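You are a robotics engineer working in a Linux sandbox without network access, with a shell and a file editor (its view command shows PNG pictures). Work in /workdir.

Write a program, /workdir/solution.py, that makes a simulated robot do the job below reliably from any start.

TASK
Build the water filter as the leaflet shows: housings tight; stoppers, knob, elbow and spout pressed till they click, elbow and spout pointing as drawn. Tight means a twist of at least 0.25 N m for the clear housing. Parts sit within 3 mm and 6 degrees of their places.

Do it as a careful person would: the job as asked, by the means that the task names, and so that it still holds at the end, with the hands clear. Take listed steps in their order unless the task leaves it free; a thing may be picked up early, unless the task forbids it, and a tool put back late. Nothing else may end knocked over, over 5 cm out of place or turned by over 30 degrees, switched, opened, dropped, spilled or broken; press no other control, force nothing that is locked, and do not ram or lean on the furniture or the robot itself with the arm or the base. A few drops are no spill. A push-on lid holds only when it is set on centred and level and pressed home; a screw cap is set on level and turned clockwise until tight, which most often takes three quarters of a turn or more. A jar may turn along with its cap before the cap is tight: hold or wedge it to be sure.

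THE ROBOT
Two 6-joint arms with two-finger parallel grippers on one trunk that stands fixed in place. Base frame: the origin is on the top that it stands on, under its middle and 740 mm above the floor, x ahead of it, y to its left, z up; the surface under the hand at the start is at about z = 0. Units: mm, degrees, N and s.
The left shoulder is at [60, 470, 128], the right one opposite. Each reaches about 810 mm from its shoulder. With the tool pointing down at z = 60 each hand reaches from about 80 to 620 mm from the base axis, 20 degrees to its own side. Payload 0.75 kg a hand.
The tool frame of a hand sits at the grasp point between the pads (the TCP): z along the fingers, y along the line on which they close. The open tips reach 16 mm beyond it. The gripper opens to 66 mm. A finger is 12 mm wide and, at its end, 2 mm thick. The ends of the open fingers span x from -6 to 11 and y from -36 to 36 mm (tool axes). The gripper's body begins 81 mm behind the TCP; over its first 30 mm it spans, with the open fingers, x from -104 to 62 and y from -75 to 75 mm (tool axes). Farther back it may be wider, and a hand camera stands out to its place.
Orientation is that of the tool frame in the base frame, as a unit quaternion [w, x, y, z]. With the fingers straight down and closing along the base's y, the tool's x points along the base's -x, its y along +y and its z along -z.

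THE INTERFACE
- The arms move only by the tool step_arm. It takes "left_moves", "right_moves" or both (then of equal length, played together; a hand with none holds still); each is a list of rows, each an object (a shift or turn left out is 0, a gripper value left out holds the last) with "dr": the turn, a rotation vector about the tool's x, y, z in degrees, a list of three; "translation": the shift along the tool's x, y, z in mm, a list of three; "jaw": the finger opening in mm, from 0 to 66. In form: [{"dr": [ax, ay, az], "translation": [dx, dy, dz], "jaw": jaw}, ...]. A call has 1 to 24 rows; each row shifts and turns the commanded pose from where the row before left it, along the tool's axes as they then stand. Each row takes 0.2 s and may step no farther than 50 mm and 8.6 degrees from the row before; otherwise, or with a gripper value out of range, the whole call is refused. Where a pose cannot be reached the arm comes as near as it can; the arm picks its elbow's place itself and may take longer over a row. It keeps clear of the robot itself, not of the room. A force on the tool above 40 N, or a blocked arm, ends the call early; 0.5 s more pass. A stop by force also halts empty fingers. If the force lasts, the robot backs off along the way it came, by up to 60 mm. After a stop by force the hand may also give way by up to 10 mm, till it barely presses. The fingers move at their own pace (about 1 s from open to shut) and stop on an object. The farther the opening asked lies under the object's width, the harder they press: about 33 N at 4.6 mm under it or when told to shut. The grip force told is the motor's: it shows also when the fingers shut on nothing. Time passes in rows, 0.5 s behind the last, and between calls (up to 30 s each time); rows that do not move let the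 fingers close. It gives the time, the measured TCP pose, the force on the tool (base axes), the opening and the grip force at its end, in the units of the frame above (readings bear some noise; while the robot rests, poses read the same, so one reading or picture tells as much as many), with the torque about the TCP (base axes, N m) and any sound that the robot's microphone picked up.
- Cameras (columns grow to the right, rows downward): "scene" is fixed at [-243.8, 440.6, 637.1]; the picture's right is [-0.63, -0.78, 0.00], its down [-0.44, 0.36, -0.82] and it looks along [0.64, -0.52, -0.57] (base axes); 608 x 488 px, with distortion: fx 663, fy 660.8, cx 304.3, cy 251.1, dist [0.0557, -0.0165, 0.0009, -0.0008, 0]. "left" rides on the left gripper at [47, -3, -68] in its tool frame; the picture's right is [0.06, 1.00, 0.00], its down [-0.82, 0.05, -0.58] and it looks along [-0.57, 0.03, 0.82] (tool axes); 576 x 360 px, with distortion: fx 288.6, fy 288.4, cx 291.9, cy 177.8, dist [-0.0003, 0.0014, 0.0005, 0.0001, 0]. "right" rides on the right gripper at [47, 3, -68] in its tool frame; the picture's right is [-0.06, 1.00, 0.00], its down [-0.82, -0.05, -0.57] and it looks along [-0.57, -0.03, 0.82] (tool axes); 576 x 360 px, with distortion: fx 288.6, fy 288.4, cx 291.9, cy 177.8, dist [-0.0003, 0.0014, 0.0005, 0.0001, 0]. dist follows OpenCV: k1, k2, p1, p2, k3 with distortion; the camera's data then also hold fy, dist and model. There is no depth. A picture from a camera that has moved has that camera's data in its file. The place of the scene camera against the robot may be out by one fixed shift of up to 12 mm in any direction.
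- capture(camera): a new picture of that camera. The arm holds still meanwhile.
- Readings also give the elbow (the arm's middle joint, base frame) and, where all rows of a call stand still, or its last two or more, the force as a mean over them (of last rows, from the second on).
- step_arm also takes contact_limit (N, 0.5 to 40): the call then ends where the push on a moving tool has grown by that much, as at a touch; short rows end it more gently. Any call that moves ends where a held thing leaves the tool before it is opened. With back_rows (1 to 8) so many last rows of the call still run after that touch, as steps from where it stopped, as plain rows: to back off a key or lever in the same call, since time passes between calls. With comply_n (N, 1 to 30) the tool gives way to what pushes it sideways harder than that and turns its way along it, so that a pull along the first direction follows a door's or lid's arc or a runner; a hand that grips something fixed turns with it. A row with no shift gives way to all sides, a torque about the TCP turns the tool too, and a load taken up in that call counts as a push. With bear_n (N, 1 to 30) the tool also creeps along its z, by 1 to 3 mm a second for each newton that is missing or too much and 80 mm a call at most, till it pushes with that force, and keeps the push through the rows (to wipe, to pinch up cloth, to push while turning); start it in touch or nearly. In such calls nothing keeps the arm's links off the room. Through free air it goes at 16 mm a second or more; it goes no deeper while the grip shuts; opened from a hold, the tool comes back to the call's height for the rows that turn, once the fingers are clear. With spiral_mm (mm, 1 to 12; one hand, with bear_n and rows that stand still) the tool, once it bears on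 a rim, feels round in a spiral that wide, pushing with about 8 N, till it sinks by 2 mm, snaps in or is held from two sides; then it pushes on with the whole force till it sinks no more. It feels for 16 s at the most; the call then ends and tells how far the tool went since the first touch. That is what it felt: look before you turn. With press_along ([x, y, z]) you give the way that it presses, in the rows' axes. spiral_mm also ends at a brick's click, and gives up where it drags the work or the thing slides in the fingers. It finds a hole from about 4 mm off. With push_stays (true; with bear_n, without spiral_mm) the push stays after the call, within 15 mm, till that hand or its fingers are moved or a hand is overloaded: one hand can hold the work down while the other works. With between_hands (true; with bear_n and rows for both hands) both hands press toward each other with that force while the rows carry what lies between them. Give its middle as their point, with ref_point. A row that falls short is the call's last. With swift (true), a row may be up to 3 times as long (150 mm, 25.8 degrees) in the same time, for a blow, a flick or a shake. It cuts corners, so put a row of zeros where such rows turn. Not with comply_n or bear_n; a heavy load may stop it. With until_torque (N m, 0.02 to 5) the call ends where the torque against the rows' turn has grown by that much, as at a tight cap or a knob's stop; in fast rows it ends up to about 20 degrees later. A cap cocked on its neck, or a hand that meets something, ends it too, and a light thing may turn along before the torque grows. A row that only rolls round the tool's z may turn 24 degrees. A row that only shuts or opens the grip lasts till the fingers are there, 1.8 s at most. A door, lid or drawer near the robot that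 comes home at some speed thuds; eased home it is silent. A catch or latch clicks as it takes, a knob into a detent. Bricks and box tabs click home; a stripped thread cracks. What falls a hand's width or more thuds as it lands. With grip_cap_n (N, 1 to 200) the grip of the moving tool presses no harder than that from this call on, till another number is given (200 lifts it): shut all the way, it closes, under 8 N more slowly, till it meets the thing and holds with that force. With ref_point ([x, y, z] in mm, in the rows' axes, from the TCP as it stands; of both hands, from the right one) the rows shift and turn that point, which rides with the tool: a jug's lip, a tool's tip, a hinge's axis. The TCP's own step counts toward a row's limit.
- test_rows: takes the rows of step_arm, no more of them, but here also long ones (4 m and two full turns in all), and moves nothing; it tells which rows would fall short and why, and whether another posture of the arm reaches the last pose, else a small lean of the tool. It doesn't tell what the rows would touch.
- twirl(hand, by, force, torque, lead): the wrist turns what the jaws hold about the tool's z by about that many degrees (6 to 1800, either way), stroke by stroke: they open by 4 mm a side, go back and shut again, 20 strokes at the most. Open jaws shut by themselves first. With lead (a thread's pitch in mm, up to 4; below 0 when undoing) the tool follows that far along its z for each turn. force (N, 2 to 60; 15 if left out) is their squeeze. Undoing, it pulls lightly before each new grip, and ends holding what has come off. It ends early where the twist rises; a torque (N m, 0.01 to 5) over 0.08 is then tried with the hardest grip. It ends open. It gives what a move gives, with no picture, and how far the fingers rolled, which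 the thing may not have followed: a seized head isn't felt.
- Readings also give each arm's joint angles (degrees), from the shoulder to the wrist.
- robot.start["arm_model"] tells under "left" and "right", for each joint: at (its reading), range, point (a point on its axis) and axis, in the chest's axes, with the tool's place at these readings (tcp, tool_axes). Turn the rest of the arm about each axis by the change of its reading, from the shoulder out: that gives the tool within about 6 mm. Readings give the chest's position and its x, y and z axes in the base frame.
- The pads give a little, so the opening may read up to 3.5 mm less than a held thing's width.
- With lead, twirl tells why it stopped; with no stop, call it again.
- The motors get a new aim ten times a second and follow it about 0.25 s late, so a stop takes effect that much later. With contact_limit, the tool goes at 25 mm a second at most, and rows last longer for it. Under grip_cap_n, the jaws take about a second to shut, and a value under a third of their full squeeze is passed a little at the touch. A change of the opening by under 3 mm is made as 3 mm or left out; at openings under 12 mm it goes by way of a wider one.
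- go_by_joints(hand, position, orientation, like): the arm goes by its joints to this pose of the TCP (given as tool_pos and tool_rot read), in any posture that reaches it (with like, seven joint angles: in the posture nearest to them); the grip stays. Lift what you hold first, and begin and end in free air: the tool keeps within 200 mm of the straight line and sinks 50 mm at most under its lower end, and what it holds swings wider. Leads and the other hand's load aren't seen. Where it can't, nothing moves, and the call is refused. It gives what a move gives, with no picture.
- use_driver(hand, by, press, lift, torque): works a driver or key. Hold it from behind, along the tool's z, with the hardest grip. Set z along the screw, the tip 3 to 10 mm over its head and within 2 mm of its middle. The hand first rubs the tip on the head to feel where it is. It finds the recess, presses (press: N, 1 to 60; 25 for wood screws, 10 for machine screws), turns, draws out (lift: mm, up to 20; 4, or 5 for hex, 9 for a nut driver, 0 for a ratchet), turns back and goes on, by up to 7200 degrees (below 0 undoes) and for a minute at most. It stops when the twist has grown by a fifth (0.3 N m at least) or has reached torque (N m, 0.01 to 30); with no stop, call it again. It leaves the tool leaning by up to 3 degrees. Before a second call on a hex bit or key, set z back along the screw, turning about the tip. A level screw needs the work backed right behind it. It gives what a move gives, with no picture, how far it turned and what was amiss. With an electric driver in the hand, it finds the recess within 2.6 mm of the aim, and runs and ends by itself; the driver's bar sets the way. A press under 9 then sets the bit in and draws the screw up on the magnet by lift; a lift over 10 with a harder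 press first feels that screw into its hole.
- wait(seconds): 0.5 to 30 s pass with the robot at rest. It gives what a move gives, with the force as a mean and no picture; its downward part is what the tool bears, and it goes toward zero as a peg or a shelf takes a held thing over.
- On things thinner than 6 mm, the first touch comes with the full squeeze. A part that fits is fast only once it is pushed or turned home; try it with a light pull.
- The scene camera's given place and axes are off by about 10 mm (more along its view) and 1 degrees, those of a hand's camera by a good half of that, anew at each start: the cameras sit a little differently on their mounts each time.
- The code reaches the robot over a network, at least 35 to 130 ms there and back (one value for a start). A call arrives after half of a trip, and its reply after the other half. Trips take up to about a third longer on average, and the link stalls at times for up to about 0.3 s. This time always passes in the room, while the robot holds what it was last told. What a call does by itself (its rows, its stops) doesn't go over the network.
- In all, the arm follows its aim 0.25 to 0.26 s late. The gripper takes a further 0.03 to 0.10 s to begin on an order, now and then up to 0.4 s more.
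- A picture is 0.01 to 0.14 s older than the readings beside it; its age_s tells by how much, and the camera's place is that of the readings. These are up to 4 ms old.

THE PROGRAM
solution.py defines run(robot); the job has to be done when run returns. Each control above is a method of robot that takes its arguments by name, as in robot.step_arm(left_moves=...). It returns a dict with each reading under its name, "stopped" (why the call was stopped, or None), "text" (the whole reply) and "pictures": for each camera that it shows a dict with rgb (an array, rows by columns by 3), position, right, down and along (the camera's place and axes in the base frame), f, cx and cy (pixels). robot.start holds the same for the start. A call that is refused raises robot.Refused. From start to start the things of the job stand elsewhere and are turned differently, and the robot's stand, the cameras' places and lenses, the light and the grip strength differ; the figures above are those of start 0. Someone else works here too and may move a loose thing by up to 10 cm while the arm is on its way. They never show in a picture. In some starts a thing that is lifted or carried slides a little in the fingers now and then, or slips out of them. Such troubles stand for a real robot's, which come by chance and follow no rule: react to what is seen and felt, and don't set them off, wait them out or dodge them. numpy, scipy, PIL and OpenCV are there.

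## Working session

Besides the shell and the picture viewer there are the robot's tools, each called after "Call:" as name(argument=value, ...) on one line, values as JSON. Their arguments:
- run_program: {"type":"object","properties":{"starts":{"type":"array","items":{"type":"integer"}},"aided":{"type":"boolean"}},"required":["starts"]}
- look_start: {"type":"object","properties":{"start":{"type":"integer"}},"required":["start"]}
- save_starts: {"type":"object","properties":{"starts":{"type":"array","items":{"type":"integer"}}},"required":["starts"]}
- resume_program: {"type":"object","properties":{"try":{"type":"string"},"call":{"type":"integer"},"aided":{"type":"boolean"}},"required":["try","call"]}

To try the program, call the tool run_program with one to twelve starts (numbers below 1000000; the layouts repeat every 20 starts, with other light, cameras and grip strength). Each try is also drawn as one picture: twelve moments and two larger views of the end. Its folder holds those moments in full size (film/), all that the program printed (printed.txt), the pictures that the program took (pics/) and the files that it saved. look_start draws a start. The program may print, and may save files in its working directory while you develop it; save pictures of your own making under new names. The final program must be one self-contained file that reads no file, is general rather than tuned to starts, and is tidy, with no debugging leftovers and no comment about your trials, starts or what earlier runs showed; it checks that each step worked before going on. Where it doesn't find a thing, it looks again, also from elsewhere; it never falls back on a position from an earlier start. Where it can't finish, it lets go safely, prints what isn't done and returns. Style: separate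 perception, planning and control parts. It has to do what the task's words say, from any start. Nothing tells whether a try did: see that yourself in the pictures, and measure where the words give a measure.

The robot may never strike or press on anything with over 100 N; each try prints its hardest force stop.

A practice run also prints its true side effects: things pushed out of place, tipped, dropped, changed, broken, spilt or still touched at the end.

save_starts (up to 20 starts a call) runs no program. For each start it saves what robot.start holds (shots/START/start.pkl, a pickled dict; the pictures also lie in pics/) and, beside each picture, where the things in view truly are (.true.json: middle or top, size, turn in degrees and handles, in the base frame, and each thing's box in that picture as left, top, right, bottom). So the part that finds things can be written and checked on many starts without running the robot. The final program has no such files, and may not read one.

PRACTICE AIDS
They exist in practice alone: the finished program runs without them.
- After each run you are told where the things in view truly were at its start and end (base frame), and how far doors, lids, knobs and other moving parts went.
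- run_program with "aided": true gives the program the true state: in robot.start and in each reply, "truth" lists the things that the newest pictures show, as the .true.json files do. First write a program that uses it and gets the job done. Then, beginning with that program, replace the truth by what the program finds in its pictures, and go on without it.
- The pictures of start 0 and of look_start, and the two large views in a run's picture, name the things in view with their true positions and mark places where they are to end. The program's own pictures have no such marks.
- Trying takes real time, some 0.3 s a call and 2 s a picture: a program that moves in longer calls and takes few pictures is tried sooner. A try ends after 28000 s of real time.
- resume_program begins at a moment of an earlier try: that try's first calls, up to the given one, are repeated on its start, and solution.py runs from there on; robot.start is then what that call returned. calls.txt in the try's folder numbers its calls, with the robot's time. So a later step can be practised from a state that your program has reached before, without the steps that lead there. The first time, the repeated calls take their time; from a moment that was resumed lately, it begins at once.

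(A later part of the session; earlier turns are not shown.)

```bash
cd /workdir && cat src/c_parts.py src/m_scout.py src/h_world.py
```

```text
# =============================================================================
# The kit: the shape of each part about its own foot, and where it belongs.
# =============================================================================

def post(x, y, low, high, radius, shows="abs", **options):
    return Cylinder((x, y, low), (x, y, high), radius, shows, **options)


def ridge(start, end, low, high, radius, shows="s"):
    """A low wall with a rounded top, along x or y."""
    return [Box((*np.subtract(start, radius), low), (*np.add(end, radius), high - radius), "", hides=False),
            Cylinder((*start, high - radius), (*end, high - radius), radius, shows, hides=False)]


def fence(middle, half, low, high, radius, corner=0.0, shows="s"):
    (x0, y0), (x1, y1) = np.subtract(middle, half), np.add(middle, half)
    sides = [((x0 + corner, y), (x1 - corner, y)) for y in (y0, y1)]
    sides += [((x, y0 + corner), (x, y1 - corner)) for x in (x0, x1)]
    return [solid for start, end in sides for solid in ridge(start, end, low, high, radius, shows)]


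def on_axis(*heights):
    return [(0, 0, z) for z in heights]


class Pinch:
    """A way to take a part between the pads, told in a frame on the part.

    The pads meet the frame's z axis, depth beyond the TCP, and reach down to the height tip. They
    close along its y turned by one of the yaws, and the hand may lean about that line. Where they
    don't grip, they close only to the width. Where they steer, a pad on a flat face keeps the part from rolling.
    """

    def __init__(self, width, tip, depth, frame=np.eye(4), yaws=(0,), leans=range(-90, 91, 10), cost=0.0,
                 play=6.0, grips=True, presses=True, steers=False):
        self.width, self.tip, self.depth, self.frame = width, tip, depth, frame
        self.yaws, self.leans, self.cost, self.opening = yaws, leans, cost, width + 2 * play
        self.grips, self.presses, self.steers = grips, presses, steers


class Kind:
    """A sort of thing. Turned about its z by a multiple of symmetry it is the same (0: by any angle).

    Rests are its poses on a level floor and perches those on a rack or neck. Marks are the points where it shows
    each colour, and clarity is the share of its edges that a picture shows. It is held with the force grip and
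    let go at the height drop, or in the pose slant to its seat where the hand needs that to pass the housings.
    """

    def __init__(self, name, solids, symmetry=0, pinches=(), rests=(), perches=(), marks=None, clarity=0.8,
                 clicks=False, grip=200.0, drop=0.0, slant=np.eye(4)):
        self.name, self.solids, self.symmetry = name, solids, symmetry
        self.pinches, self.clicks, self.grip, self.drop, self.slant = pinches, clicks, grip, drop, slant
        self.rests, self.perches = list(rests), list(perches)
        self.marks, self.clarity = marks or {"any": on_axis(0)}, clarity
        self.skin = np.vstack([solid.skin() for solid in solids])
        self.bounds = Box(self.skin.min(0) - 5, self.skin.max(0) + 5)
        self.twins = np.array([turn(z=angle) for angle in range(0, 360, symmetry or 15)])


TRAY_TOP = 4.0
TRAY_HALF = np.array([138.5, 128.5])
BASE_HALF = np.array([150.0, 75.0])
DECK = 32.0
NECK_TOP = 48.0
NECKS = [(-95.0, 35.0), (0.0, 35.0), (95.0, 35.0)]
INLET, VALVE, FRAME, OUTLET = [(x, -44.0) for x in (-118.0, -52.0, 30.0, 118.0)]
RING_RACKS = [(-82.0, y, 10.8) for y in (-84.0, 0.0, 84.0)]
ELBOW_RACK, SPOUT_RACK = (-5.0, 70.0, 5.0), (12.0, -91.0, 7.0)

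STANDING = np.eye(4)
TRAY_SOLIDS = [Box((-140, -130, -9), (140, 130, 2), "", hides=False)] + fence((0, 0), TRAY_HALF, 0, 11.5, 1.6, 8)
SPOUT_LINE = ([(0.0, 0.0, z) for z in np.arange(44.0, 104.0, 3.0)]
              + [(44 - 44 * np.cos(a), 0.0, 104 + 44 * np.sin(a)) for a in np.linspace(0, np.pi, 47)]
              + [(88.0, 0.0, 101.0), (88.0, 0.0, 98.0)])

BASE = Kind(
    "base", [Box((*-BASE_HALF, 2), (*BASE_HALF, DECK), "tu", soft=3.0)]
    + [post(*neck, DECK, NECK_TOP, 21, soft=1.9) for neck in NECKS]
    + [post(*neck, NECK_TOP, 65, 5, "bs", soft=2.5) for neck in NECKS]
    + [post(*INLET, DECK, 44.5, 11, "absB", bore=5), post(*VALVE, DECK, 36.3, 12.1),
       post(*VALVE, 36.3, 47, 3.5, ""), post(*OUTLET, DECK, 50.5, 13, "bB", bore=6.6)]
    + fence(FRAME, (38.2, 26.2), DECK, 38, 1.8, shows=""), 360, rests=[STANDING])
LEFT_TRAY = Kind(
    "left tray", TRAY_SOLIDS + [solid for x, y, z in RING_RACKS for side in (-12, 12)
                                for solid in ridge((x - 30, y + side), (x + 30, y + side), 2, z, 2)],
    360, rests=[STANDING], clarity=0.62)
RIGHT_TRAY = Kind(
    "right tray", TRAY_SOLIDS + [post(*ELBOW_RACK[:2], TRAY_TOP, 18, 11, "absB", bore=5),
                                 post(*SPOUT_RACK[:2], TRAY_TOP, 22, 12, "abs")],
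    360, rests=[STANDING], clarity=0.62)
RING = Kind(
    "ring", [post(0, 0, 0.4, 4.6, 26, "absAB", bore=21.5, is_open=True)],
    pinches=[Pinch(52, 0.3, 13, leans=(-10, 0, 10), cost=1.0), Pinch(52, -2.5, 12, leans=range(-50, 51, 10))],
    rests=[STANDING], perches=[shift(z=NECK_TOP - DECK)],
    marks={"blue": [apply(turn(z=angle), (23.7, 0, 2.5)) for angle in range(0, 360, 45)]}, grip=16.0, drop=7.0)
CARTRIDGES = [Kind(
    colour + " cartridge", [post(0, 0, 0, 5, 16.9, "as"), post(0, 0, 5, 89.4, 16.3, "absB", bore=6.5)],
    pinches=[Pinch(33, 52, 8)], rests=[STANDING, shift(z=16.6) @ turn(y=90)],
    marks={colour: on_axis(15, 30, 45, 60)}, clarity=clarity)
    for colour, clarity in (("white", 0.64), ("black", 0.72), ("orange", 0.75))]
STOPPER = Kind(
    "stopper", [post(0, 0, 0, 8, 4.8, "as"), post(0, 0, 8, 17.9, 11.9, "abs", soft=1.0)],
    pinches=[Pinch(23.5, 10.5, 12),
             Pinch(23.5, 1, 12, shift(z=17.9) @ turn(y=180), leans=range(-60, 61, 10), cost=1.0, presses=False)],
    rests=[STANDING, shift(z=11.9) @ turn(y=90), shift(z=3.2) @ turn(y=44), shift(z=17.9) @ turn(y=180)],
    marks={"green": grid_of((-5, 5), (-5, 5), [13])}, clicks=True)
HOUSING = Kind(
    "housing", [post(0, 0, 0, 14, 25.9, "as"), post(0, 0, 14, 116.5, 24.2, "as"),
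                post(0, 0, 116.5, 120.3, 25.7), post(0, 0, 120.3, 136, 17.8)],
    pinches=[Pinch(50.5, 92, 8, play=5.0)], rests=[STANDING, shift(z=25.8) @ turn(y=90)],
    marks={"white": grid_of((-8, 8), (-8, 8), [130])}, clarity=0.58)
CATCHER = Kind(
    "drip catcher", [Box((-35.2, -23.2, 0), (35.2, 23.2, 20.2), soft=2.0),
                     Lines([((x, -13, 20.3), (x, 13, 20.3)) for x in (-21.1, -14.05, 0, 14.05, 21.1)])], 180,
    pinches=[Pinch(46, 9, 10, shift(x), leans=range(-50, 51, 10), cost=abs(x) / 20) for x in (0, -10, 8, -20, 15)],
    rests=[STANDING], marks={"grey": grid_of((-24, 0, 24), (-12, 12), [10])}, clarity=0.68,
    slant=shift(z=3) @ turn(x=8))
KNOB = Kind(
    "knob", [post(0, 0, 0, 17.6, 14.7, glossy=True)],
    pinches=[Pinch(29.5, 4, 10)], rests=[STANDING, shift(z=14.8) @ turn(y=90)],
    marks={"grey": grid_of((-6, 6), (-6, 6), [9])}, clicks=True)
ELBOW = Kind(
    "elbow", [post(0, 0, 0, 13, 4.5, "as"), post(0, 0, 13, 36, 9, soft=1.5),
              Cylinder((0, 0, 26.5), (22, 0, 26.5), 7.5, "bs"), Cylinder((22, 0, 26.5), (26, 0, 26.5), 6.3)], 360,
    pinches=[Pinch(18, 18, 9, yaws=(0, 180), leans=range(-50, 51, 5)),
             Pinch(35, 21, 11.5, shift(8.5), (90, 270), cost=0.3, play=4.5, steers=True),
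             Pinch(18, 28, 13, yaws=(-15, 15, 165, 195), leans=range(-50, 51, 5), cost=1.5),
             Pinch(15, 21, 10, shift(17), (0, 180), range(-20, 21, 5), cost=1.5, presses=False)]
    + [Pinch(width, -5, 10, shift(x, 0, z) @ turn(x=side), (0, 180), (-20, 0, 20), cost=0.5, play=4.5, presses=False)
       for width, x, z in ((15, 20, 26.5), (36, 0, 18)) for side in (-90, 90)],
    rests=[shift(z=9) @ turn(x=90), shift(z=9) @ turn(x=-90)], perches=[shift(z=1)],
    marks={"blue": [(24.5, 0, 26.5)], "white": on_axis(17, 24, 31) + [(12, 0, 26.5)]}, clarity=0.6, clicks=True)
SPOUT = Kind(
    "spout", [post(0, 0, 0, 17, 6, "as"), post(0, 0, 17, 42.3, 10), Pipe(SPOUT_LINE, 4.5),
              post(88, 0, 87, 97, 5.5, "s")], 360,
    pinches=[Pinch(9, tip, 9, yaws=yaws, leans=range(0, 71, 10), cost=cost + poor_sight, presses=not cost)
             for tip, cost in ((46, 0.0), (64, 4.0))
             for yaws, poor_sight in ((range(-110, 111, 10), 0.0), (range(120, 241, 20), 1.5))]
    + [Pinch(20, 24, 9, yaws=range(0, 360, 30), cost=4.0, presses=False)],
    rests=[shift(z=8) @ turn(x=92), shift(z=8) @ turn(x=-92)], perches=[shift(z=1)],
    marks={"any": SPOUT_LINE[::12]}, clarity=0.56, clicks=True)
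ARCH_PINCHES = [Pinch(9, -8, 8, shift(44, 0, 104) @ turn(y=30) @ shift(z=44) @ turn(x=side), (0, 180),
                      range(-70, 71, 10), cost=abs(side) / 30, play=10.0, presses=False) for side in range(-40, 41, 20)]

# The leaflet, step by step: kinds of parts and their seats in the frame of the base.
STEPS = [[(RING, shift(*neck, DECK)) for neck in NECKS],
         [(kind, shift(*neck, 48.7)) for kind, neck in zip(CARTRIDGES, NECKS)],
         [(STOPPER, shift(*neck, 131.3)) for neck in NECKS],
         [(HOUSING, shift(*neck, 46.0)) for neck in NECKS],
         [(CATCHER, shift(*FRAME, DECK)), (KNOB, shift(*VALVE, 37.6)), (ELBOW, shift(*INLET, 32.5) @ turn(z=180))],
         [(SPOUT, shift(*OUTLET, 34.3) @ turn(z=180))]]
PARTS = [kind for step in STEPS for kind, _ in step]
THREAD_PITCH, THREAD_LENGTH = 3.0, 9.3
TRAYS = [LEFT_TRAY, RIGHT_TRAY]
RACKS = {RING: (LEFT_TRAY, RING_RACKS), ELBOW: (RIGHT_TRAY, [ELBOW_RACK]), SPOUT: (RIGHT_TRAY, [SPOUT_RACK])}
SPARE_RACKS = {ELBOW: (BASE, [(*OUTLET, 37.0)]), SPOUT: (BASE, [(*OUTLET, 38.0)])}


# =============================================================================
# Control, part two: looking round the table.
# =============================================================================

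TABLE_MIDDLE = np.array([330.0, -80.0, 30.0])
BASE_LOOKS = [(310, 40, 0, 60), (300, 20, 20, -80), (300, 10, -20, 120), (300, 10, 0, -140), (300, 50, 10, -20)]
TRAY_LOOKS = [(340, 0, 20, 100), (340, 0, -20, -100), (330, 30, 0, 0)]
CONTENTS = {LEFT_TRAY: [*CARTRIDGES, RING, STOPPER], RIGHT_TRAY: [HOUSING, CATCHER, KNOB, SPOUT, ELBOW]}
SMALL_PARTS = [STOPPER, ELBOW]
SEARCH_DISTANCE, SEARCH_RADIUS = 330.0, 200.0


def regions_round(point):
    """Middles of regions that cover the table, from this point outward."""
    middles = grid_of((130, 330, 530), range(-620, 621, 248), [20])
    return [np.r_[point[:2], 20.0], *middles[np.argsort(length(middles - point))]]


class Survey:
    """The first look round: it finds the base, the trays and the parts, and calibrates the arms on them."""

    def __init__(self, rig):
        self.rig, self.world = rig, rig.world
        self.calibration = Calibration(rig.models)
        self.views = []

    def run(self):
        for side, kind, sense in (("left", LEFT_TRAY, 1), ("right", RIGHT_TRAY, -1)):
            self._circle(side, BASE, TABLE_MIDDLE, BASE_LOOKS)
            first = len(self.views)
            tray = self._circle(side, kind, TABLE_MIDDLE + (35, 320 * sense, 0), TRAY_LOOKS)
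            for part in CONTENTS[kind]:
                self._gather(part, self.views[first:], tray.middle, 210)
        for tray in self.world.all(*TRAYS):
            self._complete(tray)
        self._sight_all()
        for tray in self.world.all(*TRAYS):
            self._orient(tray)
        self.world.mark_explored()

    def _orient(self, tray):
        """A tray looks much the same turned round. The parts on its racks tell which way it stands."""
        def miss(pose):
            return min(length(apply(pose, racks) - thing.pose[:3, 3]).min() for kind, (owner, racks) in RACKS.items()
                       if owner is tray.kind for thing in self.world.all(kind))

        tray.pose = min(tray.pose, tray.pose @ turn(z=180), key=miss)

    def _complete(self, tray):
        """Looks farther and farther from a tray for the parts that were not seen on it."""
        for centre in regions_round(tray.middle + 60 * unit(TABLE_MIDDLE - tray.middle)):
            missing = [kind for kind in CONTENTS[tray.kind] if len(self.world.all(kind)) < PARTS.count(kind)]
            if not missing:
                return
            views = self.rig.views_of(centre, SEARCH_DISTANCE)
            self.views += views
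            for kind in missing:
                self._gather(kind, views, centre, SEARCH_RADIUS)
        raise Failure(f"a {missing[0].name} is not on the table")

    def _look(self, side, target, wish):
        view = self.rig.look_at(side, target, wish)
        self.views.append(view)
        if self.calibration.finger_sightings(view.model) < 5:
            self._sight_fingers(view)
        return view

    def _circle(self, side, kind, region, wishes):
        """Finds the base or a tray from high up, then looks at it from all sides."""
        known = self.world.all(kind)
        for number, offset in enumerate([(0, 0, 0), (0, 130, 0), (0, -130, 0), (-100, 0, 0), (80, 0, 0)]):
            target = (known[0].middle if known else region) + offset
            view = self._look(side, target, (450, 15, 0, 40 * number))
            fits = Finder(self.world, kind, [view], *known).find(
                target, 220, doubt=functools.partial(self.calibration.camera_doubt, view))
            if fits and self.calibration.finger_sightings(view.model):
                break
        else:
            raise Failure(f"the {kind.name} or the {side} hand's fingers are not in sight")
        thing = known[0] if known else self._enter(kind, self.world.at_rest(kind, fits[0].pose))
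        self.calibration.add_sighting(view, thing, fits[0], 0.2)
        self._solve()
        for wish in wishes:
            view = self._look(side, thing.middle + 20 * UP, wish)
            for other in self.world.all(BASE, kind):
                self._sight(view, other, wide=True)
                self._solve()
        return thing

    def _enter(self, kind, pose):
        """Adds a thing. Those that stand on a floor tell the calibration what is level."""
        rest = self.world.at_rest(kind, pose)
        thing = self.world.add(kind, pose)
        if is_upright(rest) and is_upright(pose) and abs(rest[2, 3] - pose[2, 3]) < 9:
            self.calibration.add_thing(thing, rest, spread_of(kind, rest, 50, 1.0 if kind in TRAYS else 0.3, 0.03, 15))
        else:
            self.calibration.add_thing(thing, pose, spread_of(kind, pose, 10, 5, 4, 6))
        return thing

    def _gather(self, kind, views, centre, radius):
        """Finds as many parts of this kind as are still missing."""
        missing = PARTS.count(kind) - len(self.world.all(kind))
        finder = Finder(self.world, kind, views)
        for fit in finder.find(centre, radius, missing, LIKELY if kind in SMALL_PARTS else FOUND) if missing else []:
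            thing = self._enter(kind, fit.pose)
            thing.sure = kind not in SMALL_PARTS or (quality(kind, fit) > SURE and is_upright(fit.pose))
            for view in views:
                self._sight(view, thing)
            self._solve()

    def _sight_fingers(self, view):
        fit = FingerFitter(view).find(self.calibration.doubt(view, None))
        if fit:
            self.calibration.add_sighting(view, None, fit)
            self._solve()

    def _sight(self, view, thing, wide=False):
        fitter = Fitter([view], thing.kind.solids, self.world.blockers(thing))
        if wide:
            fit = fitter.fit(thing.pose, 2 * self.calibration.doubt(view, thing))
        else:
            fit = fitter.fit(thing.pose, spread_of(thing.kind, thing.pose, 1.5, 1.0, 0.7, 2), 0)
        if fit.score > FOUND * thing.kind.clarity and fit.count >= (20 if thing.kind.pinches else 80):
            self.calibration.add_sighting(view, thing, fit, 0.15 if thing.kind in (*TRAYS, HOUSING, ELBOW) else 1.0)

    def _sight_all(self):
        """Measures everything anew, now that it is known what hides what."""
        self.calibration.forget_things()
        for view in self.views:
            for thing in self.calibration.homes:
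                if thing.sure and length(thing.middle - view.pose[:3, 3]) < 560:
                    self._sight(view, thing)
        self._solve()

    def _solve(self):
        self.calibration.solve()
        for view in self.views:
            view.refresh()


class Scout:
    """Looks for things that have been moved or have fallen."""

    def __init__(self, rig):
        self.rig, self.world = rig, rig.world

    def examine(self, thing, seats=()):
        """Takes a close look at where a thing should be, and tells whether it is there.

        For a thing that should be in a seat, the base is measured in the same pictures.
        """
        base, size = self.world.base, length(thing.kind.bounds.high - thing.kind.bounds.low)
        views = self.rig.views_of(thing.middle, 140 + 0.5 * size)
        fits = Finder(self.world, thing.kind, views, thing).find(thing.middle, 30, hints=[thing.pose, *seats])
        thing.sure = bool(fits)
        if fits:
            self.world.move(thing, fits[0].pose)
        for seat in seats:
            fit = track_socket(Fitter(views, BASE.solids, self.world.blockers(base)), base.pose, seat)
            if quality(BASE, fit) > FOUND:
                self.world.move(base, fit.pose)
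        return thing.sure

    def search(self, thing):
        """Finds a lost thing: first near its last place, twice, as it may still be on the move, then all over."""
        last, regions = thing.pose, regions_round(thing.middle)
        for centre in regions[:1] + regions:
            views = self.rig.views_of(centre, SEARCH_DISTANCE)
            self._review(views, thing)
            finder = Finder(self.world, thing.kind, views, thing)
            for fit in finder.find(centre, SEARCH_RADIUS, 2, LIKELY, [last, *self.world.seats(thing.kind)]):
                self.world.move(thing, fit.pose)
                if self.examine(thing):
                    return
            self.world.move(thing, last)
        raise GiveUp(f"the {thing.kind.name} is lost")

    def _review(self, views, sought):
        """Follows up the other things in these views that have been pushed aside."""
        for thing in self.world.loose(BASE, *TRAYS, *PARTS):
            finder = Finder(self.world, thing.kind, views, thing)
            fit = finder.fitter.fit(thing.pose, spread_of(thing.kind, thing.pose, 0.5, 0.3, 0.2, 0.3), 0)
            if thing is not sought and fit.count > 50 and quality(thing.kind, fit) < LIKELY:
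                for fit in finder.find(thing.middle, 110, hints=[thing.pose]):
                    self.world.move(thing, fit.pose)
                    thing.sure = thing.kind not in SMALL_PARTS


# =============================================================================
# Planning, part one: what stands where, and how near an arm comes to it.
# =============================================================================

FINGER_TIP = 15.7
TABLE_GIVE = 2.0
FAR_ENOUGH = 30.0
LEAFLET = Kind("leaflet", [Box((0, -900, -80), (500, 900, 0))])
TRUNK = Kind("trunk", [post(0, 0, 0, 900, 65)] + [post(60, y, 0, 95, 125) for y in (-470, 470)])
PARKED_ARM = [Box((-130, -60, -60), (60, 60, 350)), Box((-130, -75, 235), (380, 75, 520))]
HAND_SOLIDS = [Box((-6, -9, -10), (12, 9, 16)), Box((-20, -24, -40), (18, 24, -10)),
               Box((-26, -38, -73), (26, 38, -40)), Box((-18, -75, -98), (18, 75, -73)),
               Box((18, -18, -98), (64, 18, -68)), Box((-108, -26, -136), (30, 26, -95))]
UNEXPLORED = Kind("unexplored space", [Box((100, -750, 0), (600, 600, 175))])


class Thing:
    """One part, tray or obstacle. It is mounted once it sits on the base, and sure while its pose is trusted."""

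    def __init__(self, kind, pose):
        self.kind, self.pose = kind, pose
        self.mounted, self.clicked, self.sure = False, False, True

    @property
    def middle(self):
        return apply(self.pose, (self.kind.bounds.low + self.kind.bounds.high) / 2)


class World:
    """All things that have been found. Until the table is explored, the space over it counts as taken."""

    def __init__(self):
        self.things, self.still_arms = [Thing(TRUNK, np.eye(4))], []
        self.unexplored = self.add(UNEXPLORED, np.eye(4))
        self.leaflet = self.add(LEAFLET, shift(450) @ turn(y=-58))

    def add(self, kind, pose):
        self.things.append(Thing(kind, pose))
        return self.things[-1]

    def all(self, *kinds):
        return [thing for thing in self.things if thing.kind in kinds]

    @property
    def base(self):
        return self.all(BASE)[0]

    def mark_explored(self):
        """Frees the space over the table. The leaflet leans against the wall right behind the trays."""
        self.things.remove(self.unexplored)
        self.leaflet.pose[0, 3] = np.mean([tray.pose[0, 3] for tray in self.all(*TRAYS)]) + TRAY_HALF[0] - 5

    def move(self, moved, pose):
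        """Gives a thing a new pose. Trays and base stay level, and the base takes along what is mounted on it."""
        change = (pose if moved.kind.pinches else self.at_rest(moved.kind, pose)) @ inverse(moved.pose)
        for thing in self.things:
            if thing is moved or (thing.mounted and moved.kind is BASE):
                thing.pose = change @ thing.pose

    def floor(self, points):
        """The height of the table, tray or base under each point."""
        heights = np.zeros(np.shape(points)[:-1])
        for thing in self.all(*TRAYS, BASE):
            half, top = (BASE_HALF, DECK) if thing.kind is BASE else (TRAY_HALF, TRAY_TOP)
            heights = np.where((np.abs(apply(inverse(thing.pose), points)[..., :2]) < half).all(-1), top, heights)
        return heights

    def at_rest(self, kind, pose):
        """The pose nearest to this one in which such a thing rests flat on a floor or rack."""
        rest = min(kind.rests, key=lambda rest: angle_between(rest[2, :3], pose[2, :3]))
        middle, up = Thing(kind, pose).middle, pose[:3, :3] @ rest[2, :3]
        level = shift(*middle) @ turn(*unit(np.cross(up, UP)) * angle_between(up, UP)) @ shift(*-middle) @ pose
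        floors = [self.floor(middle) if kind.pinches else 0.0] + [RING_RACKS[0][2], NECK_TOP] * (kind is RING)
        level[2, 3] = rest[2, 3] + min(floors, key=lambda floor: abs(floor + rest[2, 3] - level[2, 3]))
        return level

    def sunk(self, kind, pose):
        """How deep a pose that is measured too low would put a part in its floor."""
        skin = apply(pose, kind.skin)
        return np.clip(self.floor(skin.mean(0)) - skin[:, 2].min(), 0, 5)

    def seats(self, kind):
        return [self.base.pose @ seat for step in STEPS for part, seat in step if part is kind]

    def blockers(self, *skip):
        """The things that may hide others."""
        return [thing for thing in self.all(BASE, *PARTS) + self.still_arms if thing not in skip]

    def loose(self, *kinds):
        return [thing for thing in self.all(*kinds) if not thing.mounted]

    def gaps(self, balls, skip=None, floor=True):
        """The free space round each ball (x, y, z, radius), up to FAR_ENOUGH. It may leave out the floors."""
        points, radii = balls[..., :3].reshape(-1, 3), balls[..., 3].ravel()
        gaps = np.full(len(points), FAR_ENOUGH)
        if floor:
            gaps = np.minimum(gaps, points[:, 2] + TABLE_GIVE - radii)
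        for thing in self.things + self.still_arms:
            if thing is skip:
                continue
            bounds = thing.kind.bounds
            top = apply(thing.pose, bounds.skin())[:, 2].max()
            near = np.flatnonzero(points[:, 2] - radii < top + gaps)
            local = apply(inverse(thing.pose), points[near])
            close = bounds.distance(local) - radii[near] < gaps[near]
            near, local = near[close], local[close]
            if len(near):
                solids = [solid for solid in thing.kind.solids if floor or solid is not TRAY_SOLIDS[0]]
                gaps[near] = np.minimum(gaps[near], distance_to(solids, local) - radii[near])
        return gaps.reshape(balls.shape[:-1])

    def depth_of(self, thing, pose):
        """How far the thing has to rise from this pose to be free of all that is round it."""
        rises = np.arange(0.0, 160.0, 4.0)
        points = apply(pose, thing.kind.skin) + rises[:, None, None] * UP
        free = self.gaps(as_balls(points), thing).min(1) > 3.5
        return max(0.0, rises[free.argmax()] - 4.0)


def arm_as_thing(model, joints):
    """An arm that holds still, as a thing in the way and in the sight of the other one."""
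    links = model.links(joints)
    line = [apply(inverse(links[5]), links[number][:3, 3]) for number in (1, 2, 4)] + [(0, 0, -136)]
    return Thing(Kind("arm", HAND_SOLIDS + [Cylinder(a, b, 55) for a, b in zip(line, line[1:])]), links[5])


def as_balls(points, radius=0.0):
    return np.concatenate([points, np.full(np.shape(points)[:-1] + (1,), radius)], -1)


def finger_balls():
    """Balls along the four long edges of a finger; y counts outward from the pad."""
    balls = []
    for back in (0.8, 5, 10, 16, 23, 31, 40, 50, 60):
        radius = 0.9 + 0.1 * back
        balls += [(x, y, FINGER_TIP - back, radius)
                  for x in (-1.8 - 0.36 * back + radius, 8.3 + 0.2 * back - radius)
                  for y in (0.1 * back + radius, 2.0 + 0.44 * back - radius)]
    return np.array(balls + [(16, 20, -53, 13), (-16, 20, -53, 14), (8, 28, -66, 14), (-16, 30, -66, 16)])


FINGER_BALLS = finger_balls()
PALM_BALLS = np.array(
    [(x, y, -85.5, 13) for x in (-6, 6) for y in range(-63, 64, 14)]
    + [(*corner, 5) for corner in grid_of((-14, 14), (-71, 71), (-94, -77))]
    + [(51, y, -83, 17) for y in (-8, 8)] + [(x, y, -113, 23) for x in (-91, -72) for y in (-6, 6)]
    + [(28, 0, -98, 18), (-13, 0, -118, 36), (0, 0, -155, 40), (0, 0, -195, 42)], float)
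LINK_BALLS = {1: np.array([(0, 0, 160, 45), (0, 0, 225, 45), (15, 0, 290, 50)], float),
              2: np.array([(0, 0, z, 45) for z in range(0, 300, 45)], float)}


def hand_balls(jaw):
    finger = FINGER_BALLS + (0, jaw / 2, 0, 0)
    return np.vstack([finger, finger * (1, -1, 1, 1), PALM_BALLS])


def carried(poses, balls):
    """These balls as each of many poses carries them."""
    points = balls[:, :3] @ np.swapaxes(poses[..., :3, :3], -1, -2) + poses[..., None, :3, 3]
    return np.concatenate([points, np.broadcast_to(balls[:, 3:], points.shape[:-1] + (1,))], -1)


def arm_gaps(world, model, joints, hand, skip=None, floor=True):
    """The least free space round the whole arm for each row of joint angles, with the other arm parked."""
    links = model.links(joints)
    balls = np.concatenate([carried(links[number], balls) for number, balls in {**LINK_BALLS, 5: hand}.items()], -2)
    to_other_arm = distance_to(PARKED_ARM, balls[..., :3] - model.root[:3, 3] * (1, -1, 1)) - balls[..., 3]
    return np.minimum(world.gaps(balls, skip, floor), to_other_arm).min(-1)
```

```bash
cd /workdir && cp dev/stub.py solution.py && cat solution.py && wc -c dev/exp.py && rm -rf runs/051_* runs/049_* && du -sh runs && free -m
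```

```text
import glob as _glob, os as _os
_os.environ['OPENBLAS_NUM_THREADS'] = '1'
for _f in sorted(_glob.glob('/workdir/src/*.py')) + ['/workdir/dev/rec.py', '/workdir/dev/exp.py']:
    exec(compile(open(_f).read(), _f, 'exec'))
0 dev/exp.py
2.7G	runs
               total        used        free      shared  buff/cache   available
Mem:            3984         362        3553          13         308        3622
Swap:              0           0           0
```

Call:
run_program(starts=[241,243,244,246,247,251,253,257], aided=true)

```text
start 241: the program ran to its end; ended at 1343 s after 843 calls; force stops 0; side effects: none; picture: runs/052_start241/film.png
truly, at the start (base frame, mm): filter base middle [269.0, -112.0, 33.0], turned 153.0 degrees; seal ring middle [259.0, 275.0, 14.0], turned -90.0 degrees; sediment cartridge middle [435.0, 106.0, 49.0], turned -90.0 degrees; seal ring middle [258.0, 191.0, 14.0], turned -90.0 degrees; carbon cartridge middle [436.0, 274.0, 49.0], turned -90.0 degrees; seal ring middle [258.0, 107.0, 14.0], turned -90.0 degrees; ceramic cartridge middle [435.0, 190.0, 49.0], turned -90.0 degrees; drip catcher middle [258.0, -471.0, 14.0], turned -170.0 degrees; green stopper middle [356.0, 275.0, 13.0], turned -90.0 degrees; clear housing middle [443.0, -363.0, 72.0], turned -90.0 degrees; green stopper middle [375.0, 224.0, 13.0], turned 143.0 degrees; clear housing middle [443.0, -447.0, 72.0], turned -90.0 degrees; green stopper middle [341.0, 146.0, 13.0], turned 38.0 degrees; clear housing middle [442.0, -531.0, 72.0], turned -90.0 degrees; inlet elbow middle [379.0, -332.0, 14.0], turned -55.0 degrees; valve knob middle [294.0, -376.0, 13.0], turned -105.0 degrees
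truly, at the end (base frame, mm): filter base middle [270.0, -110.0, 33.0], turned 152.0 degrees; seal ring middle [170.0, -95.0, 35.0], turned 62.0 degrees; sediment cartridge middle [337.0, -185.0, 94.0], turned -103.0 degrees; carbon cartridge middle [253.0, -140.0, 94.0], turned -133.0 degrees; ceramic cartridge middle [170.0, -95.0, 94.0], turned 167.0 degrees; drip catcher middle [264.0, -58.0, 42.0], turned 152.0 degrees; green stopper middle [170.0, -95.0, 140.0], turned 46.0 degrees; clear housing middle [337.0, -185.0, 105.0], turned -153.0 degrees; green stopper middle [253.0, -140.0, 140.0], turned -35.0 degrees; clear housing middle [170.0, -95.0, 105.0], turned -18.0 degrees; clear housing middle [253.0, -140.0, 105.0], turned -48.0 degrees; inlet elbow middle [402.0, -131.0, 52.0], turned 152.0 degrees; valve knob middle [336.0, -96.0, 46.0], turned 2.0 degrees; spout middle [224.0, -34.0, 110.0], turned 153.0 degrees; parts tray middle [343.0, -447.0, 12.0], turned -90.0 degrees; red towel middle [448.0, 541.0, 23.0], its own corners [[488.0, 570.0, 6.0], [494.0, 658.0, 15.0], [461.0, 527.0, 56.0], [370.0, 423.0, 1.0]], 20% lying open

start 243: the program ran to its end; ended at 1453 s after 886 calls; force stops 0; side effects: none; picture: runs/052_start243/film.png
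truly, at the start (base frame, mm): filter base middle [353.0, -5.0, 33.0], turned 169.0 degrees; seal ring middle [309.0, 391.0, 14.0], turned -90.0 degrees; sediment cartridge middle [485.0, 222.0, 49.0], turned -90.0 degrees; seal ring middle [309.0, 307.0, 14.0], turned -90.0 degrees; carbon cartridge middle [486.0, 390.0, 49.0], turned -90.0 degrees; seal ring middle [308.0, 223.0, 14.0], turned -90.0 degrees; ceramic cartridge middle [486.0, 306.0, 49.0], turned -90.0 degrees; drip catcher middle [323.0, -356.0, 14.0], turned 152.0 degrees; green stopper middle [406.0, 390.0, 13.0], turned -90.0 degrees; clear housing middle [493.0, -261.0, 72.0], turned -90.0 degrees; green stopper middle [415.0, 151.0, 9.0], turned -179.0 degrees; clear housing middle [494.0, -345.0, 72.0], turned -90.0 degrees; green stopper middle [384.0, 334.0, 13.0], turned 139.0 degrees; clear housing middle [494.0, -429.0, 72.0], turned -90.0 degrees; inlet elbow middle [415.0, -293.0, 12.0], turned -52.0 degrees; valve knob middle [352.0, -278.0, 13.0], turned 77.0 degrees
truly, at the end (base frame, mm): filter base middle [351.0, -7.0, 33.0], turned 168.0 degrees; seal ring middle [252.0, -21.0, 35.0], turned 18.0 degrees; sediment cartridge middle [437.0, -59.0, 94.0], turned -132.0 degrees; seal ring middle [344.0, -39.0, 35.0], turned 48.0 degrees; carbon cartridge middle [343.0, -40.0, 94.0], turned -132.0 degrees; seal ring middle [438.0, -60.0, 34.0], turned 79.0 degrees; ceramic cartridge middle [251.0, -21.0, 94.0], turned -132.0 degrees; drip catcher middle [330.0, 43.0, 42.0], turned 168.0 degrees; clear housing middle [344.0, -40.0, 105.0], turned -57.0 degrees; clear housing middle [437.0, -59.0, 105.0], turned 59.0 degrees; clear housing middle [251.0, -21.0, 105.0], turned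 -45.0 degrees; valve knob middle [410.0, 26.0, 46.0], turned -10.0 degrees; spout middle [285.0, 51.0, 110.0], turned 167.0 degrees; parts tray middle [395.0, -345.0, 12.0], turned -90.0 degrees; parts tray middle [391.0, 306.0, 6.0], turned -90.0 degrees; red towel middle [499.0, 640.0, 23.0], its own corners [[538.0, 670.0, 6.0], [544.0, 757.0, 15.0], [511.0, 627.0, 56.0], [421.0, 523.0, 1.0]], 20% lying open

start 244: the program ran to its end; ended at 1410 s after 872 calls; force stops 0; side effects: none; picture: runs/052_start244/film.png
truly, at the start (base frame, mm): filter base middle [279.0, -127.0, 33.0], turned -116.0 degrees; seal ring middle [266.0, 274.0, 14.0], turned -90.0 degrees; sediment cartridge middle [443.0, 106.0, 49.0], turned -90.0 degrees; seal ring middle [266.0, 190.0, 14.0], turned -90.0 degrees; carbon cartridge middle [443.0, 274.0, 49.0], turned -90.0 degrees; seal ring middle [266.0, 106.0, 14.0], turned -90.0 degrees; ceramic cartridge middle [443.0, 190.0, 49.0], turned -90.0 degrees; drip catcher middle [287.0, -487.0, 14.0], turned -26.0 degrees; green stopper middle [363.0, 274.0, 13.0], turned -90.0 degrees; clear housing middle [446.0, -366.0, 72.0], turned -90.0 degrees; green stopper middle [322.0, 82.0, 13.0], turned 47.0 degrees; clear housing middle [446.0, -450.0, 72.0], turned -90.0 degrees; green stopper middle [387.0, 205.0, 13.0], turned 63.0 degrees; clear housing middle [446.0, -534.0, 72.0], turned -90.0 degrees; inlet elbow middle [369.0, -401.0, 12.0], turned -49.0 degrees; valve knob middle [294.0, -397.0, 13.0], turned 153.0 degrees
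truly, at the end (base frame, mm): filter base middle [279.0, -128.0, 33.0], turned -116.0 degrees; seal ring middle [267.0, -229.0, 35.0], turned -27.0 degrees; sediment cartridge middle [351.0, -58.0, 94.0], turned -146.0 degrees; seal ring middle [353.0, -58.0, 35.0], turned 63.0 degrees; carbon cartridge middle [310.0, -143.0, 94.0], turned -131.0 degrees; seal ring middle [311.0, -143.0, 34.0], turned 108.0 degrees; ceramic cartridge middle [268.0, -229.0, 94.0], turned 154.0 degrees; drip catcher middle [227.0, -136.0, 42.0], turned 64.0 degrees; clear housing middle [310.0, -143.0, 105.0], turned -95.0 degrees; clear housing middle [268.0, -229.0, 105.0], turned 179.0 degrees; clear housing middle [352.0, -58.0, 105.0], turned -150.0 degrees; inlet elbow middle [295.0, 5.0, 52.0], turned -116.0 degrees; valve knob middle [263.0, -62.0, 46.0], turned -70.0 degrees; spout middle [206.0, -177.0, 110.0], turned -116.0 degrees; parts tray middle [347.0, -450.0, 12.0], turned -90.0 degrees; red towel middle [449.0, 540.0, 23.0], its own corners [[488.0, 570.0, 6.0], [494.0, 657.0, 15.0], [461.0, 527.0, 56.0], [371.0, 423.0, 1.0]], 20% lying open

start 246: the program ran to its end; ended at 1268 s after 802 calls; force stops 0; side effects: none; picture: runs/052_start246/film.png
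truly, at the start (base frame, mm): filter base middle [282.0, -28.0, 33.0], turned 7.0 degrees; seal ring middle [266.0, 374.0, 14.0], turned -90.0 degrees; sediment cartridge middle [443.0, 206.0, 49.0], turned -90.0 degrees; seal ring middle [266.0, 290.0, 14.0], turned -90.0 degrees; carbon cartridge middle [443.0, 374.0, 49.0], turned -90.0 degrees; seal ring middle [266.0, 206.0, 14.0], turned -90.0 degrees; ceramic cartridge middle [443.0, 290.0, 49.0], turned -90.0 degrees; drip catcher middle [285.0, -413.0, 14.0], turned 144.0 degrees; green stopper middle [363.0, 374.0, 13.0], turned -90.0 degrees; clear housing middle [446.0, -266.0, 72.0], turned -90.0 degrees; green stopper middle [363.0, 290.0, 13.0], turned -90.0 degrees; clear housing middle [446.0, -350.0, 72.0], turned -90.0 degrees; green stopper middle [384.0, 225.0, 13.0], turned -143.0 degrees; clear housing middle [446.0, -434.0, 72.0], turned -90.0 degrees; inlet elbow middle [327.0, -292.0, 12.0], turned -114.0 degrees; valve knob middle [298.0, -249.0, 13.0], turned -155.0 degrees
truly, at the end (base frame, mm): filter base middle [280.0, -27.0, 33.0], turned 6.0 degrees; seal ring middle [371.0, 16.0, 35.0], turned 95.0 degrees; sediment cartridge middle [182.0, -2.0, 94.0], turned -115.0 degrees; seal ring middle [183.0, -3.0, 35.0], turned 50.0 degrees; carbon cartridge middle [277.0, 7.0, 94.0], turned 50.0 degrees; seal ring middle [277.0, 7.0, 34.0], turned -85.0 degrees; ceramic cartridge middle [371.0, 16.0, 94.0], turned -115.0 degrees; drip catcher middle [315.0, -68.0, 42.0], turned 6.0 degrees; clear housing middle [371.0, 16.0, 105.0], turned -58.0 degrees; green stopper middle [277.0, 7.0, 140.0], turned -100.0 degrees; clear housing middle [277.0, 7.0, 105.0], turned -164.0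 degrees; green stopper middle [182.0, -2.0, 140.0], turned -33.0 degrees; clear housing middle [182.0, -3.0, 105.0], turned -138.0 degrees; inlet elbow middle [159.0, -83.0, 52.0], turned 5.0 degrees; valve knob middle [233.0, -76.0, 46.0], turned 29.0 degrees; spout middle [360.0, -63.0, 110.0], turned 4.0 degrees

start 247: the program ran to its end; ended at 1439 s after 890 calls; force stops 0; side effects: none; picture: runs/052_start247/film.png
truly, at the start (base frame, mm): filter base middle [285.0, -87.0, 33.0], turned -147.0 degrees; seal ring middle [263.0, 328.0, 14.0], turned -91.0 degrees; sediment cartridge middle [436.0, 156.0, 49.0], turned -91.0 degrees; seal ring middle [261.0, 244.0, 14.0], turned -91.0 degrees; carbon cartridge middle [440.0, 324.0, 49.0], turned -91.0 degrees; seal ring middle [259.0, 160.0, 14.0], turned -91.0 degrees; ceramic cartridge middle [438.0, 240.0, 49.0], turned -91.0 degrees; drip catcher middle [273.0, -395.0, 14.0], turned 72.0 degrees; green stopper middle [360.0, 326.0, 13.0], turned -91.0 degrees; clear housing middle [446.0, -316.0, 72.0], turned -90.0 degrees; green stopper middle [341.0, 259.0, 13.0], turned 47.0 degrees; clear housing middle [446.0, -400.0, 72.0], turned -90.0 degrees; green stopper middle [327.0, 122.0, 13.0], turned 83.0 degrees; clear housing middle [446.0, -484.0, 72.0], turned -90.0 degrees; inlet elbow middle [350.0, -310.0, 12.0], turned 99.0 degrees; valve knob middle [263.0, -325.0, 13.0], turned -90.0 degrees
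truly, at the end (base frame, mm): filter base middle [285.0, -89.0, 33.0], turned -148.0 degrees; seal ring middle [303.0, -118.0, 35.0], turned 31.0 degrees; sediment cartridge middle [383.0, -67.0, 94.0], turned -150.0 degrees; seal ring middle [383.0, -68.0, 35.0], turned 59.0 degrees; carbon cartridge middle [303.0, -118.0, 94.0], turned -133.0 degrees; seal ring middle [222.0, -169.0, 35.0], turned 61.0 degrees; ceramic cartridge middle [222.0, -168.0, 94.0], turned -134.0 degrees; drip catcher middle [235.0, -68.0, 42.0], turned 32.0 degrees; clear housing middle [303.0, -118.0, 105.0], turned -17.0 degrees; clear housing middle [222.0, -168.0, 105.0], turned -166.0 degrees; clear housing middle [383.0, -68.0, 105.0], turned -167.0 degrees; inlet elbow middle [369.0, 15.0, 52.0], turned -148.0 degrees; valve knob middle [305.0, -24.0, 46.0], turned 17.0 degrees; spout middle [197.0, -92.0, 110.0], turned -148.0 degrees; parts tray middle [346.0, -401.0, 12.0], turned -89.0 degrees; red towel middle [448.0, 591.0, 23.0], its own corners [[488.0, 620.0, 6.0], [494.0, 708.0, 15.0], [461.0, 577.0, 56.0], [370.0, 473.0, 1.0]], 20% lying open

start 251: the program ran to its end; ended at 1324 s after 834 calls; force stops 0; side effects: none; picture: runs/052_start251/film.png
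truly, at the start (base frame, mm): filter base middle [293.0, 7.0, 33.0], turned 26.0 degrees; seal ring middle [266.0, 374.0, 14.0], turned -90.0 degrees; sediment cartridge middle [443.0, 206.0, 49.0], turned -90.0 degrees; seal ring middle [266.0, 290.0, 14.0], turned -90.0 degrees; carbon cartridge middle [443.0, 374.0, 49.0], turned -90.0 degrees; seal ring middle [266.0, 206.0, 14.0], turned -90.0 degrees; ceramic cartridge middle [443.0, 290.0, 49.0], turned -90.0 degrees; drip catcher middle [263.0, -390.0, 14.0], turned -90.0 degrees; green stopper middle [363.0, 374.0, 13.0], turned -90.0 degrees; clear housing middle [446.0, -266.0, 72.0], turned -90.0 degrees; green stopper middle [334.0, 327.0, 13.0], turned 64.0 degrees; clear housing middle [446.0, -350.0, 72.0], turned -90.0 degrees; green stopper middle [331.0, 231.0, 13.0], turned -13.0 degrees; clear housing middle [446.0, -434.0, 72.0], turned -90.0 degrees; inlet elbow middle [353.0, -245.0, 12.0], turned 6.0 degrees; valve knob middle [298.0, -312.0, 13.0], turned 121.0 degrees
truly, at the end (base frame, mm): filter base middle [290.0, 8.0, 33.0], turned 25.0 degrees; seal ring middle [362.0, 80.0, 35.0], turned 28.0 degrees; sediment cartridge middle [190.0, 0.0, 94.0], turned -116.0 degrees; seal ring middle [191.0, 0.0, 35.0], turned -14.0 degrees; carbon cartridge middle [276.0, 39.0, 94.0], turned 131.0 degrees; seal ring middle [276.0, 40.0, 34.0], turned -19.0 degrees; ceramic cartridge middle [362.0, 79.0, 94.0], turned 115.0 degrees; drip catcher middle [336.0, -19.0, 42.0], turned -156.0 degrees; clear housing middle [276.0, 39.0, 105.0], turned -37.0 degrees; clear housing middle [190.0, -1.0, 105.0], turned 49.0 degrees; green stopper middle [190.0, 0.0, 140.0], turned 12.0 degrees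; clear housing middle [362.0, 79.0, 105.0], turned 49.0 degrees; inlet elbow middle [194.0, -85.0, 52.0], turned 25.0 degrees; valve knob middle [261.0, -54.0, 46.0], turned -63.0 degrees; spout middle [376.0, 4.0, 110.0], turned 20.0 degrees; parts tray middle [345.0, -351.0, 12.0], turned -90.0 degrees

start 253: the program ran to its end; ended at 1415 s after 898 calls; force stops 0; side effects: none; picture: runs/052_start253/film.png
truly, at the start (base frame, mm): filter base middle [355.0, -145.0, 33.0], turned 173.0 degrees; seal ring middle [299.0, 319.0, 14.0], turned -87.0 degrees; sediment cartridge middle [485.0, 161.0, 49.0], turned -87.0 degrees; seal ring middle [303.0, 235.0, 14.0], turned -87.0 degrees; carbon cartridge middle [475.0, 329.0, 49.0], turned -87.0 degrees; seal ring middle [308.0, 152.0, 14.0], turned -87.0 degrees; ceramic cartridge middle [480.0, 245.0, 49.0], turned -87.0 degrees; drip catcher middle [313.0, -440.0, 14.0], turned -90.0 degrees; green stopper middle [396.0, 325.0, 13.0], turned -87.0 degrees; clear housing middle [496.0, -316.0, 72.0], turned -90.0 degrees; green stopper middle [421.0, 208.0, 13.0], turned 97.0 degrees; clear housing middle [496.0, -400.0, 72.0], turned -90.0 degrees; green stopper middle [395.0, 125.0, 13.0], turned 91.0 degrees; clear housing middle [496.0, -484.0, 72.0], turned -90.0 degrees; inlet elbow middle [353.0, -369.0, 12.0], turned 39.0 degrees; valve knob middle [416.0, -315.0, 13.0], turned 120.0 degrees
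truly, at the end (base frame, mm): filter base middle [353.0, -149.0, 33.0], turned 173.0 degrees; seal ring middle [349.0, -182.0, 35.0], turned 6.0 degrees; sediment cartridge middle [443.0, -195.0, 94.0], turned 161.0 degrees; seal ring middle [255.0, -170.0, 35.0], turned 137.0 degrees; carbon cartridge middle [349.0, -182.0, 94.0], turned -51.0 degrees; seal ring middle [443.0, -195.0, 35.0], turned -108.0 degrees; ceramic cartridge middle [255.0, -170.0, 94.0], turned 130.0 degrees; drip catcher middle [330.0, -101.0, 42.0], turned -8.0 degrees; clear housing middle [254.0, -171.0, 105.0], turned 96.0 degrees; green stopper middle [255.0, -170.0, 140.0], turned -44.0 degrees; clear housing middle [349.0, -183.0, 105.0], turned -175.0 degrees; clear housing middle [443.0, -195.0, 105.0], turned -178.0 degrees; inlet elbow middle [484.0, -121.0, 52.0], turned 173.0 degrees; valve knob middle [410.0, -112.0, 46.0], turned -157.0 degrees; spout middle [283.0, -96.0, 110.0], turned 173.0 degrees; parts tray middle [396.0, -399.0, 12.0], turned -90.0 degrees

start 257: the program ran to its end; ended at 1348 s after 843 calls; force stops 0; side effects: none; picture: runs/052_start257/film.png
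truly, at the start (base frame, mm): filter base middle [272.0, -12.0, 33.0], turned 0.0 degrees; seal ring middle [262.0, 371.0, 14.0], turned -92.0 degrees; sediment cartridge middle [433.0, 196.0, 49.0], turned -92.0 degrees; seal ring middle [259.0, 287.0, 14.0], turned -92.0 degrees; carbon cartridge middle [439.0, 364.0, 49.0], turned -92.0 degrees; seal ring middle [256.0, 203.0, 14.0], turned -92.0 degrees; ceramic cartridge middle [436.0, 280.0, 49.0], turned -92.0 degrees; drip catcher middle [292.0, -350.0, 14.0], turned 111.0 degrees; green stopper middle [359.0, 367.0, 13.0], turned -92.0 degrees; clear housing middle [446.0, -266.0, 72.0], turned -90.0 degrees; green stopper middle [383.0, 221.0, 13.0], turned -90.0 degrees; clear housing middle [446.0, -350.0, 72.0], turned -90.0 degrees; green stopper middle [326.0, 219.0, 13.0], turned -72.0 degrees; clear housing middle [446.0, -434.0, 72.0], turned -90.0 degrees; inlet elbow middle [386.0, -246.0, 12.0], turned -120.0 degrees; spout middle [360.0, -394.0, 80.0], turned -90.0 degrees
truly, at the end (base frame, mm): filter base middle [271.0, -12.0, 33.0], turned 0.0 degrees; seal ring middle [366.0, 23.0, 35.0], turned 88.0 degrees; sediment cartridge middle [176.0, 23.0, 94.0], turned -123.0 degrees; seal ring middle [176.0, 21.0, 34.0], turned 43.0 degrees; carbon cartridge middle [271.0, 22.0, 94.0], turned 42.0 degrees; seal ring middle [270.0, 22.0, 35.0], turned 103.0 degrees; ceramic cartridge middle [366.0, 22.0, 94.0], turned -122.0 degrees; drip catcher middle [300.0, -57.0, 42.0], turned 0.0 degrees; green stopper middle [366.0, 22.0, 140.0], turned -67.0 degrees; clear housing middle [366.0, 22.0, 105.0], turned -65.0 degrees; green stopper middle [176.0, 23.0, 140.0], turned -150.0 degrees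; clear housing middle [271.0, 22.0, 105.0], turned -154.0 degrees; green stopper middle [271.0, 22.0, 140.0], turned 46.0 degrees; clear housing middle [176.0, 23.0, 105.0], turned -141.0 degrees; inlet elbow middle [144.0, -55.0, 52.0], turned 1.0 degrees; valve knob middle [219.0, -56.0, 46.0], turned -123.0 degrees
```

```bash
cd /workdir; for r in runs/052_*; do echo == $r; grep "FAILURE\|BLOCKED\|POKE\|SEARCH\|END" $r/log.txt | cut -c1-220; cat $r/printed.txt | tail -3; done
```

```text
== runs/052_start241
[679] FAILURE Lost('the elbow is not where it was') []
[679] SEARCH elbow [ 354.9 -372.1   22.8] y-140 t0 TRUE [ 342. -338.   12.] y-174.0 t90
[843] END 1343s cpu 198s views 109
== runs/052_start243
[886] END 1453s cpu 197s views 103
== runs/052_start244
[244] FAILURE Lost('the stopper is not where it was') ['_bring', 'take', '_grip']
[244] SEARCH stopper [320.7  83.3  12.9] y180 t0 TRUE [380. 121.  13.] y47.0 t0
[872] END 1410s cpu 197s views 103
== runs/052_start246
[802] END 1268s cpu 145s views 91
== runs/052_start247
[273] FAILURE Lost('the stopper is not where it was') ['_bring', 'take', '_grip']
[273] SEARCH stopper [354.3 327.4  12.9] y-180 t0 TRUE [407. 277.  13.] y-91.0 t0
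[736]   lower BLOCKED [ 1.7  0.1 13.2] f [ 1.3 -1.2 12.1]
[836] POKE True
[890] END 1439s cpu 206s views 112
== runs/052_start251
[287] FAILURE Lost('the stopper is not where it was') ['_bring', 'take', '_grip']
[287] SEARCH stopper [329.6 324.5  12.8] y180 t0 TRUE [295. 290.  13.] y63.0 t0
[834] END 1324s cpu 169s views 110
== runs/052_start253
[234]   lower BLOCKED [-1.3  1.  17.9] f [  5.7 -14.6   9.8]
[245]   lower BLOCKED [ 0.8  1.4 17.8] f [ 3.5 -9.5  9.8]
[259]   lower BLOCKED [ 0.1  2.1 18.5] f [-1.8  5.2  7.4]
[898] END 1415s cpu 205s views 111
== runs/052_start257
[280] FAILURE Lost('the stopper is not where it was') ['_bring', 'take', '_grip']
[280] SEARCH stopper [356.3 368.6  12.9] y180 t0 TRUE [375. 326.  13.] y-98.0 t42
[753]   lower BLOCKED [0.1 0.3 9.7] f [0.8 6.7 4.9]
[762]   lower BLOCKED [0.1 0.  7.6] f [0.3 6.9 6.3]
[843] END 1348s cpu 176s views 107
```

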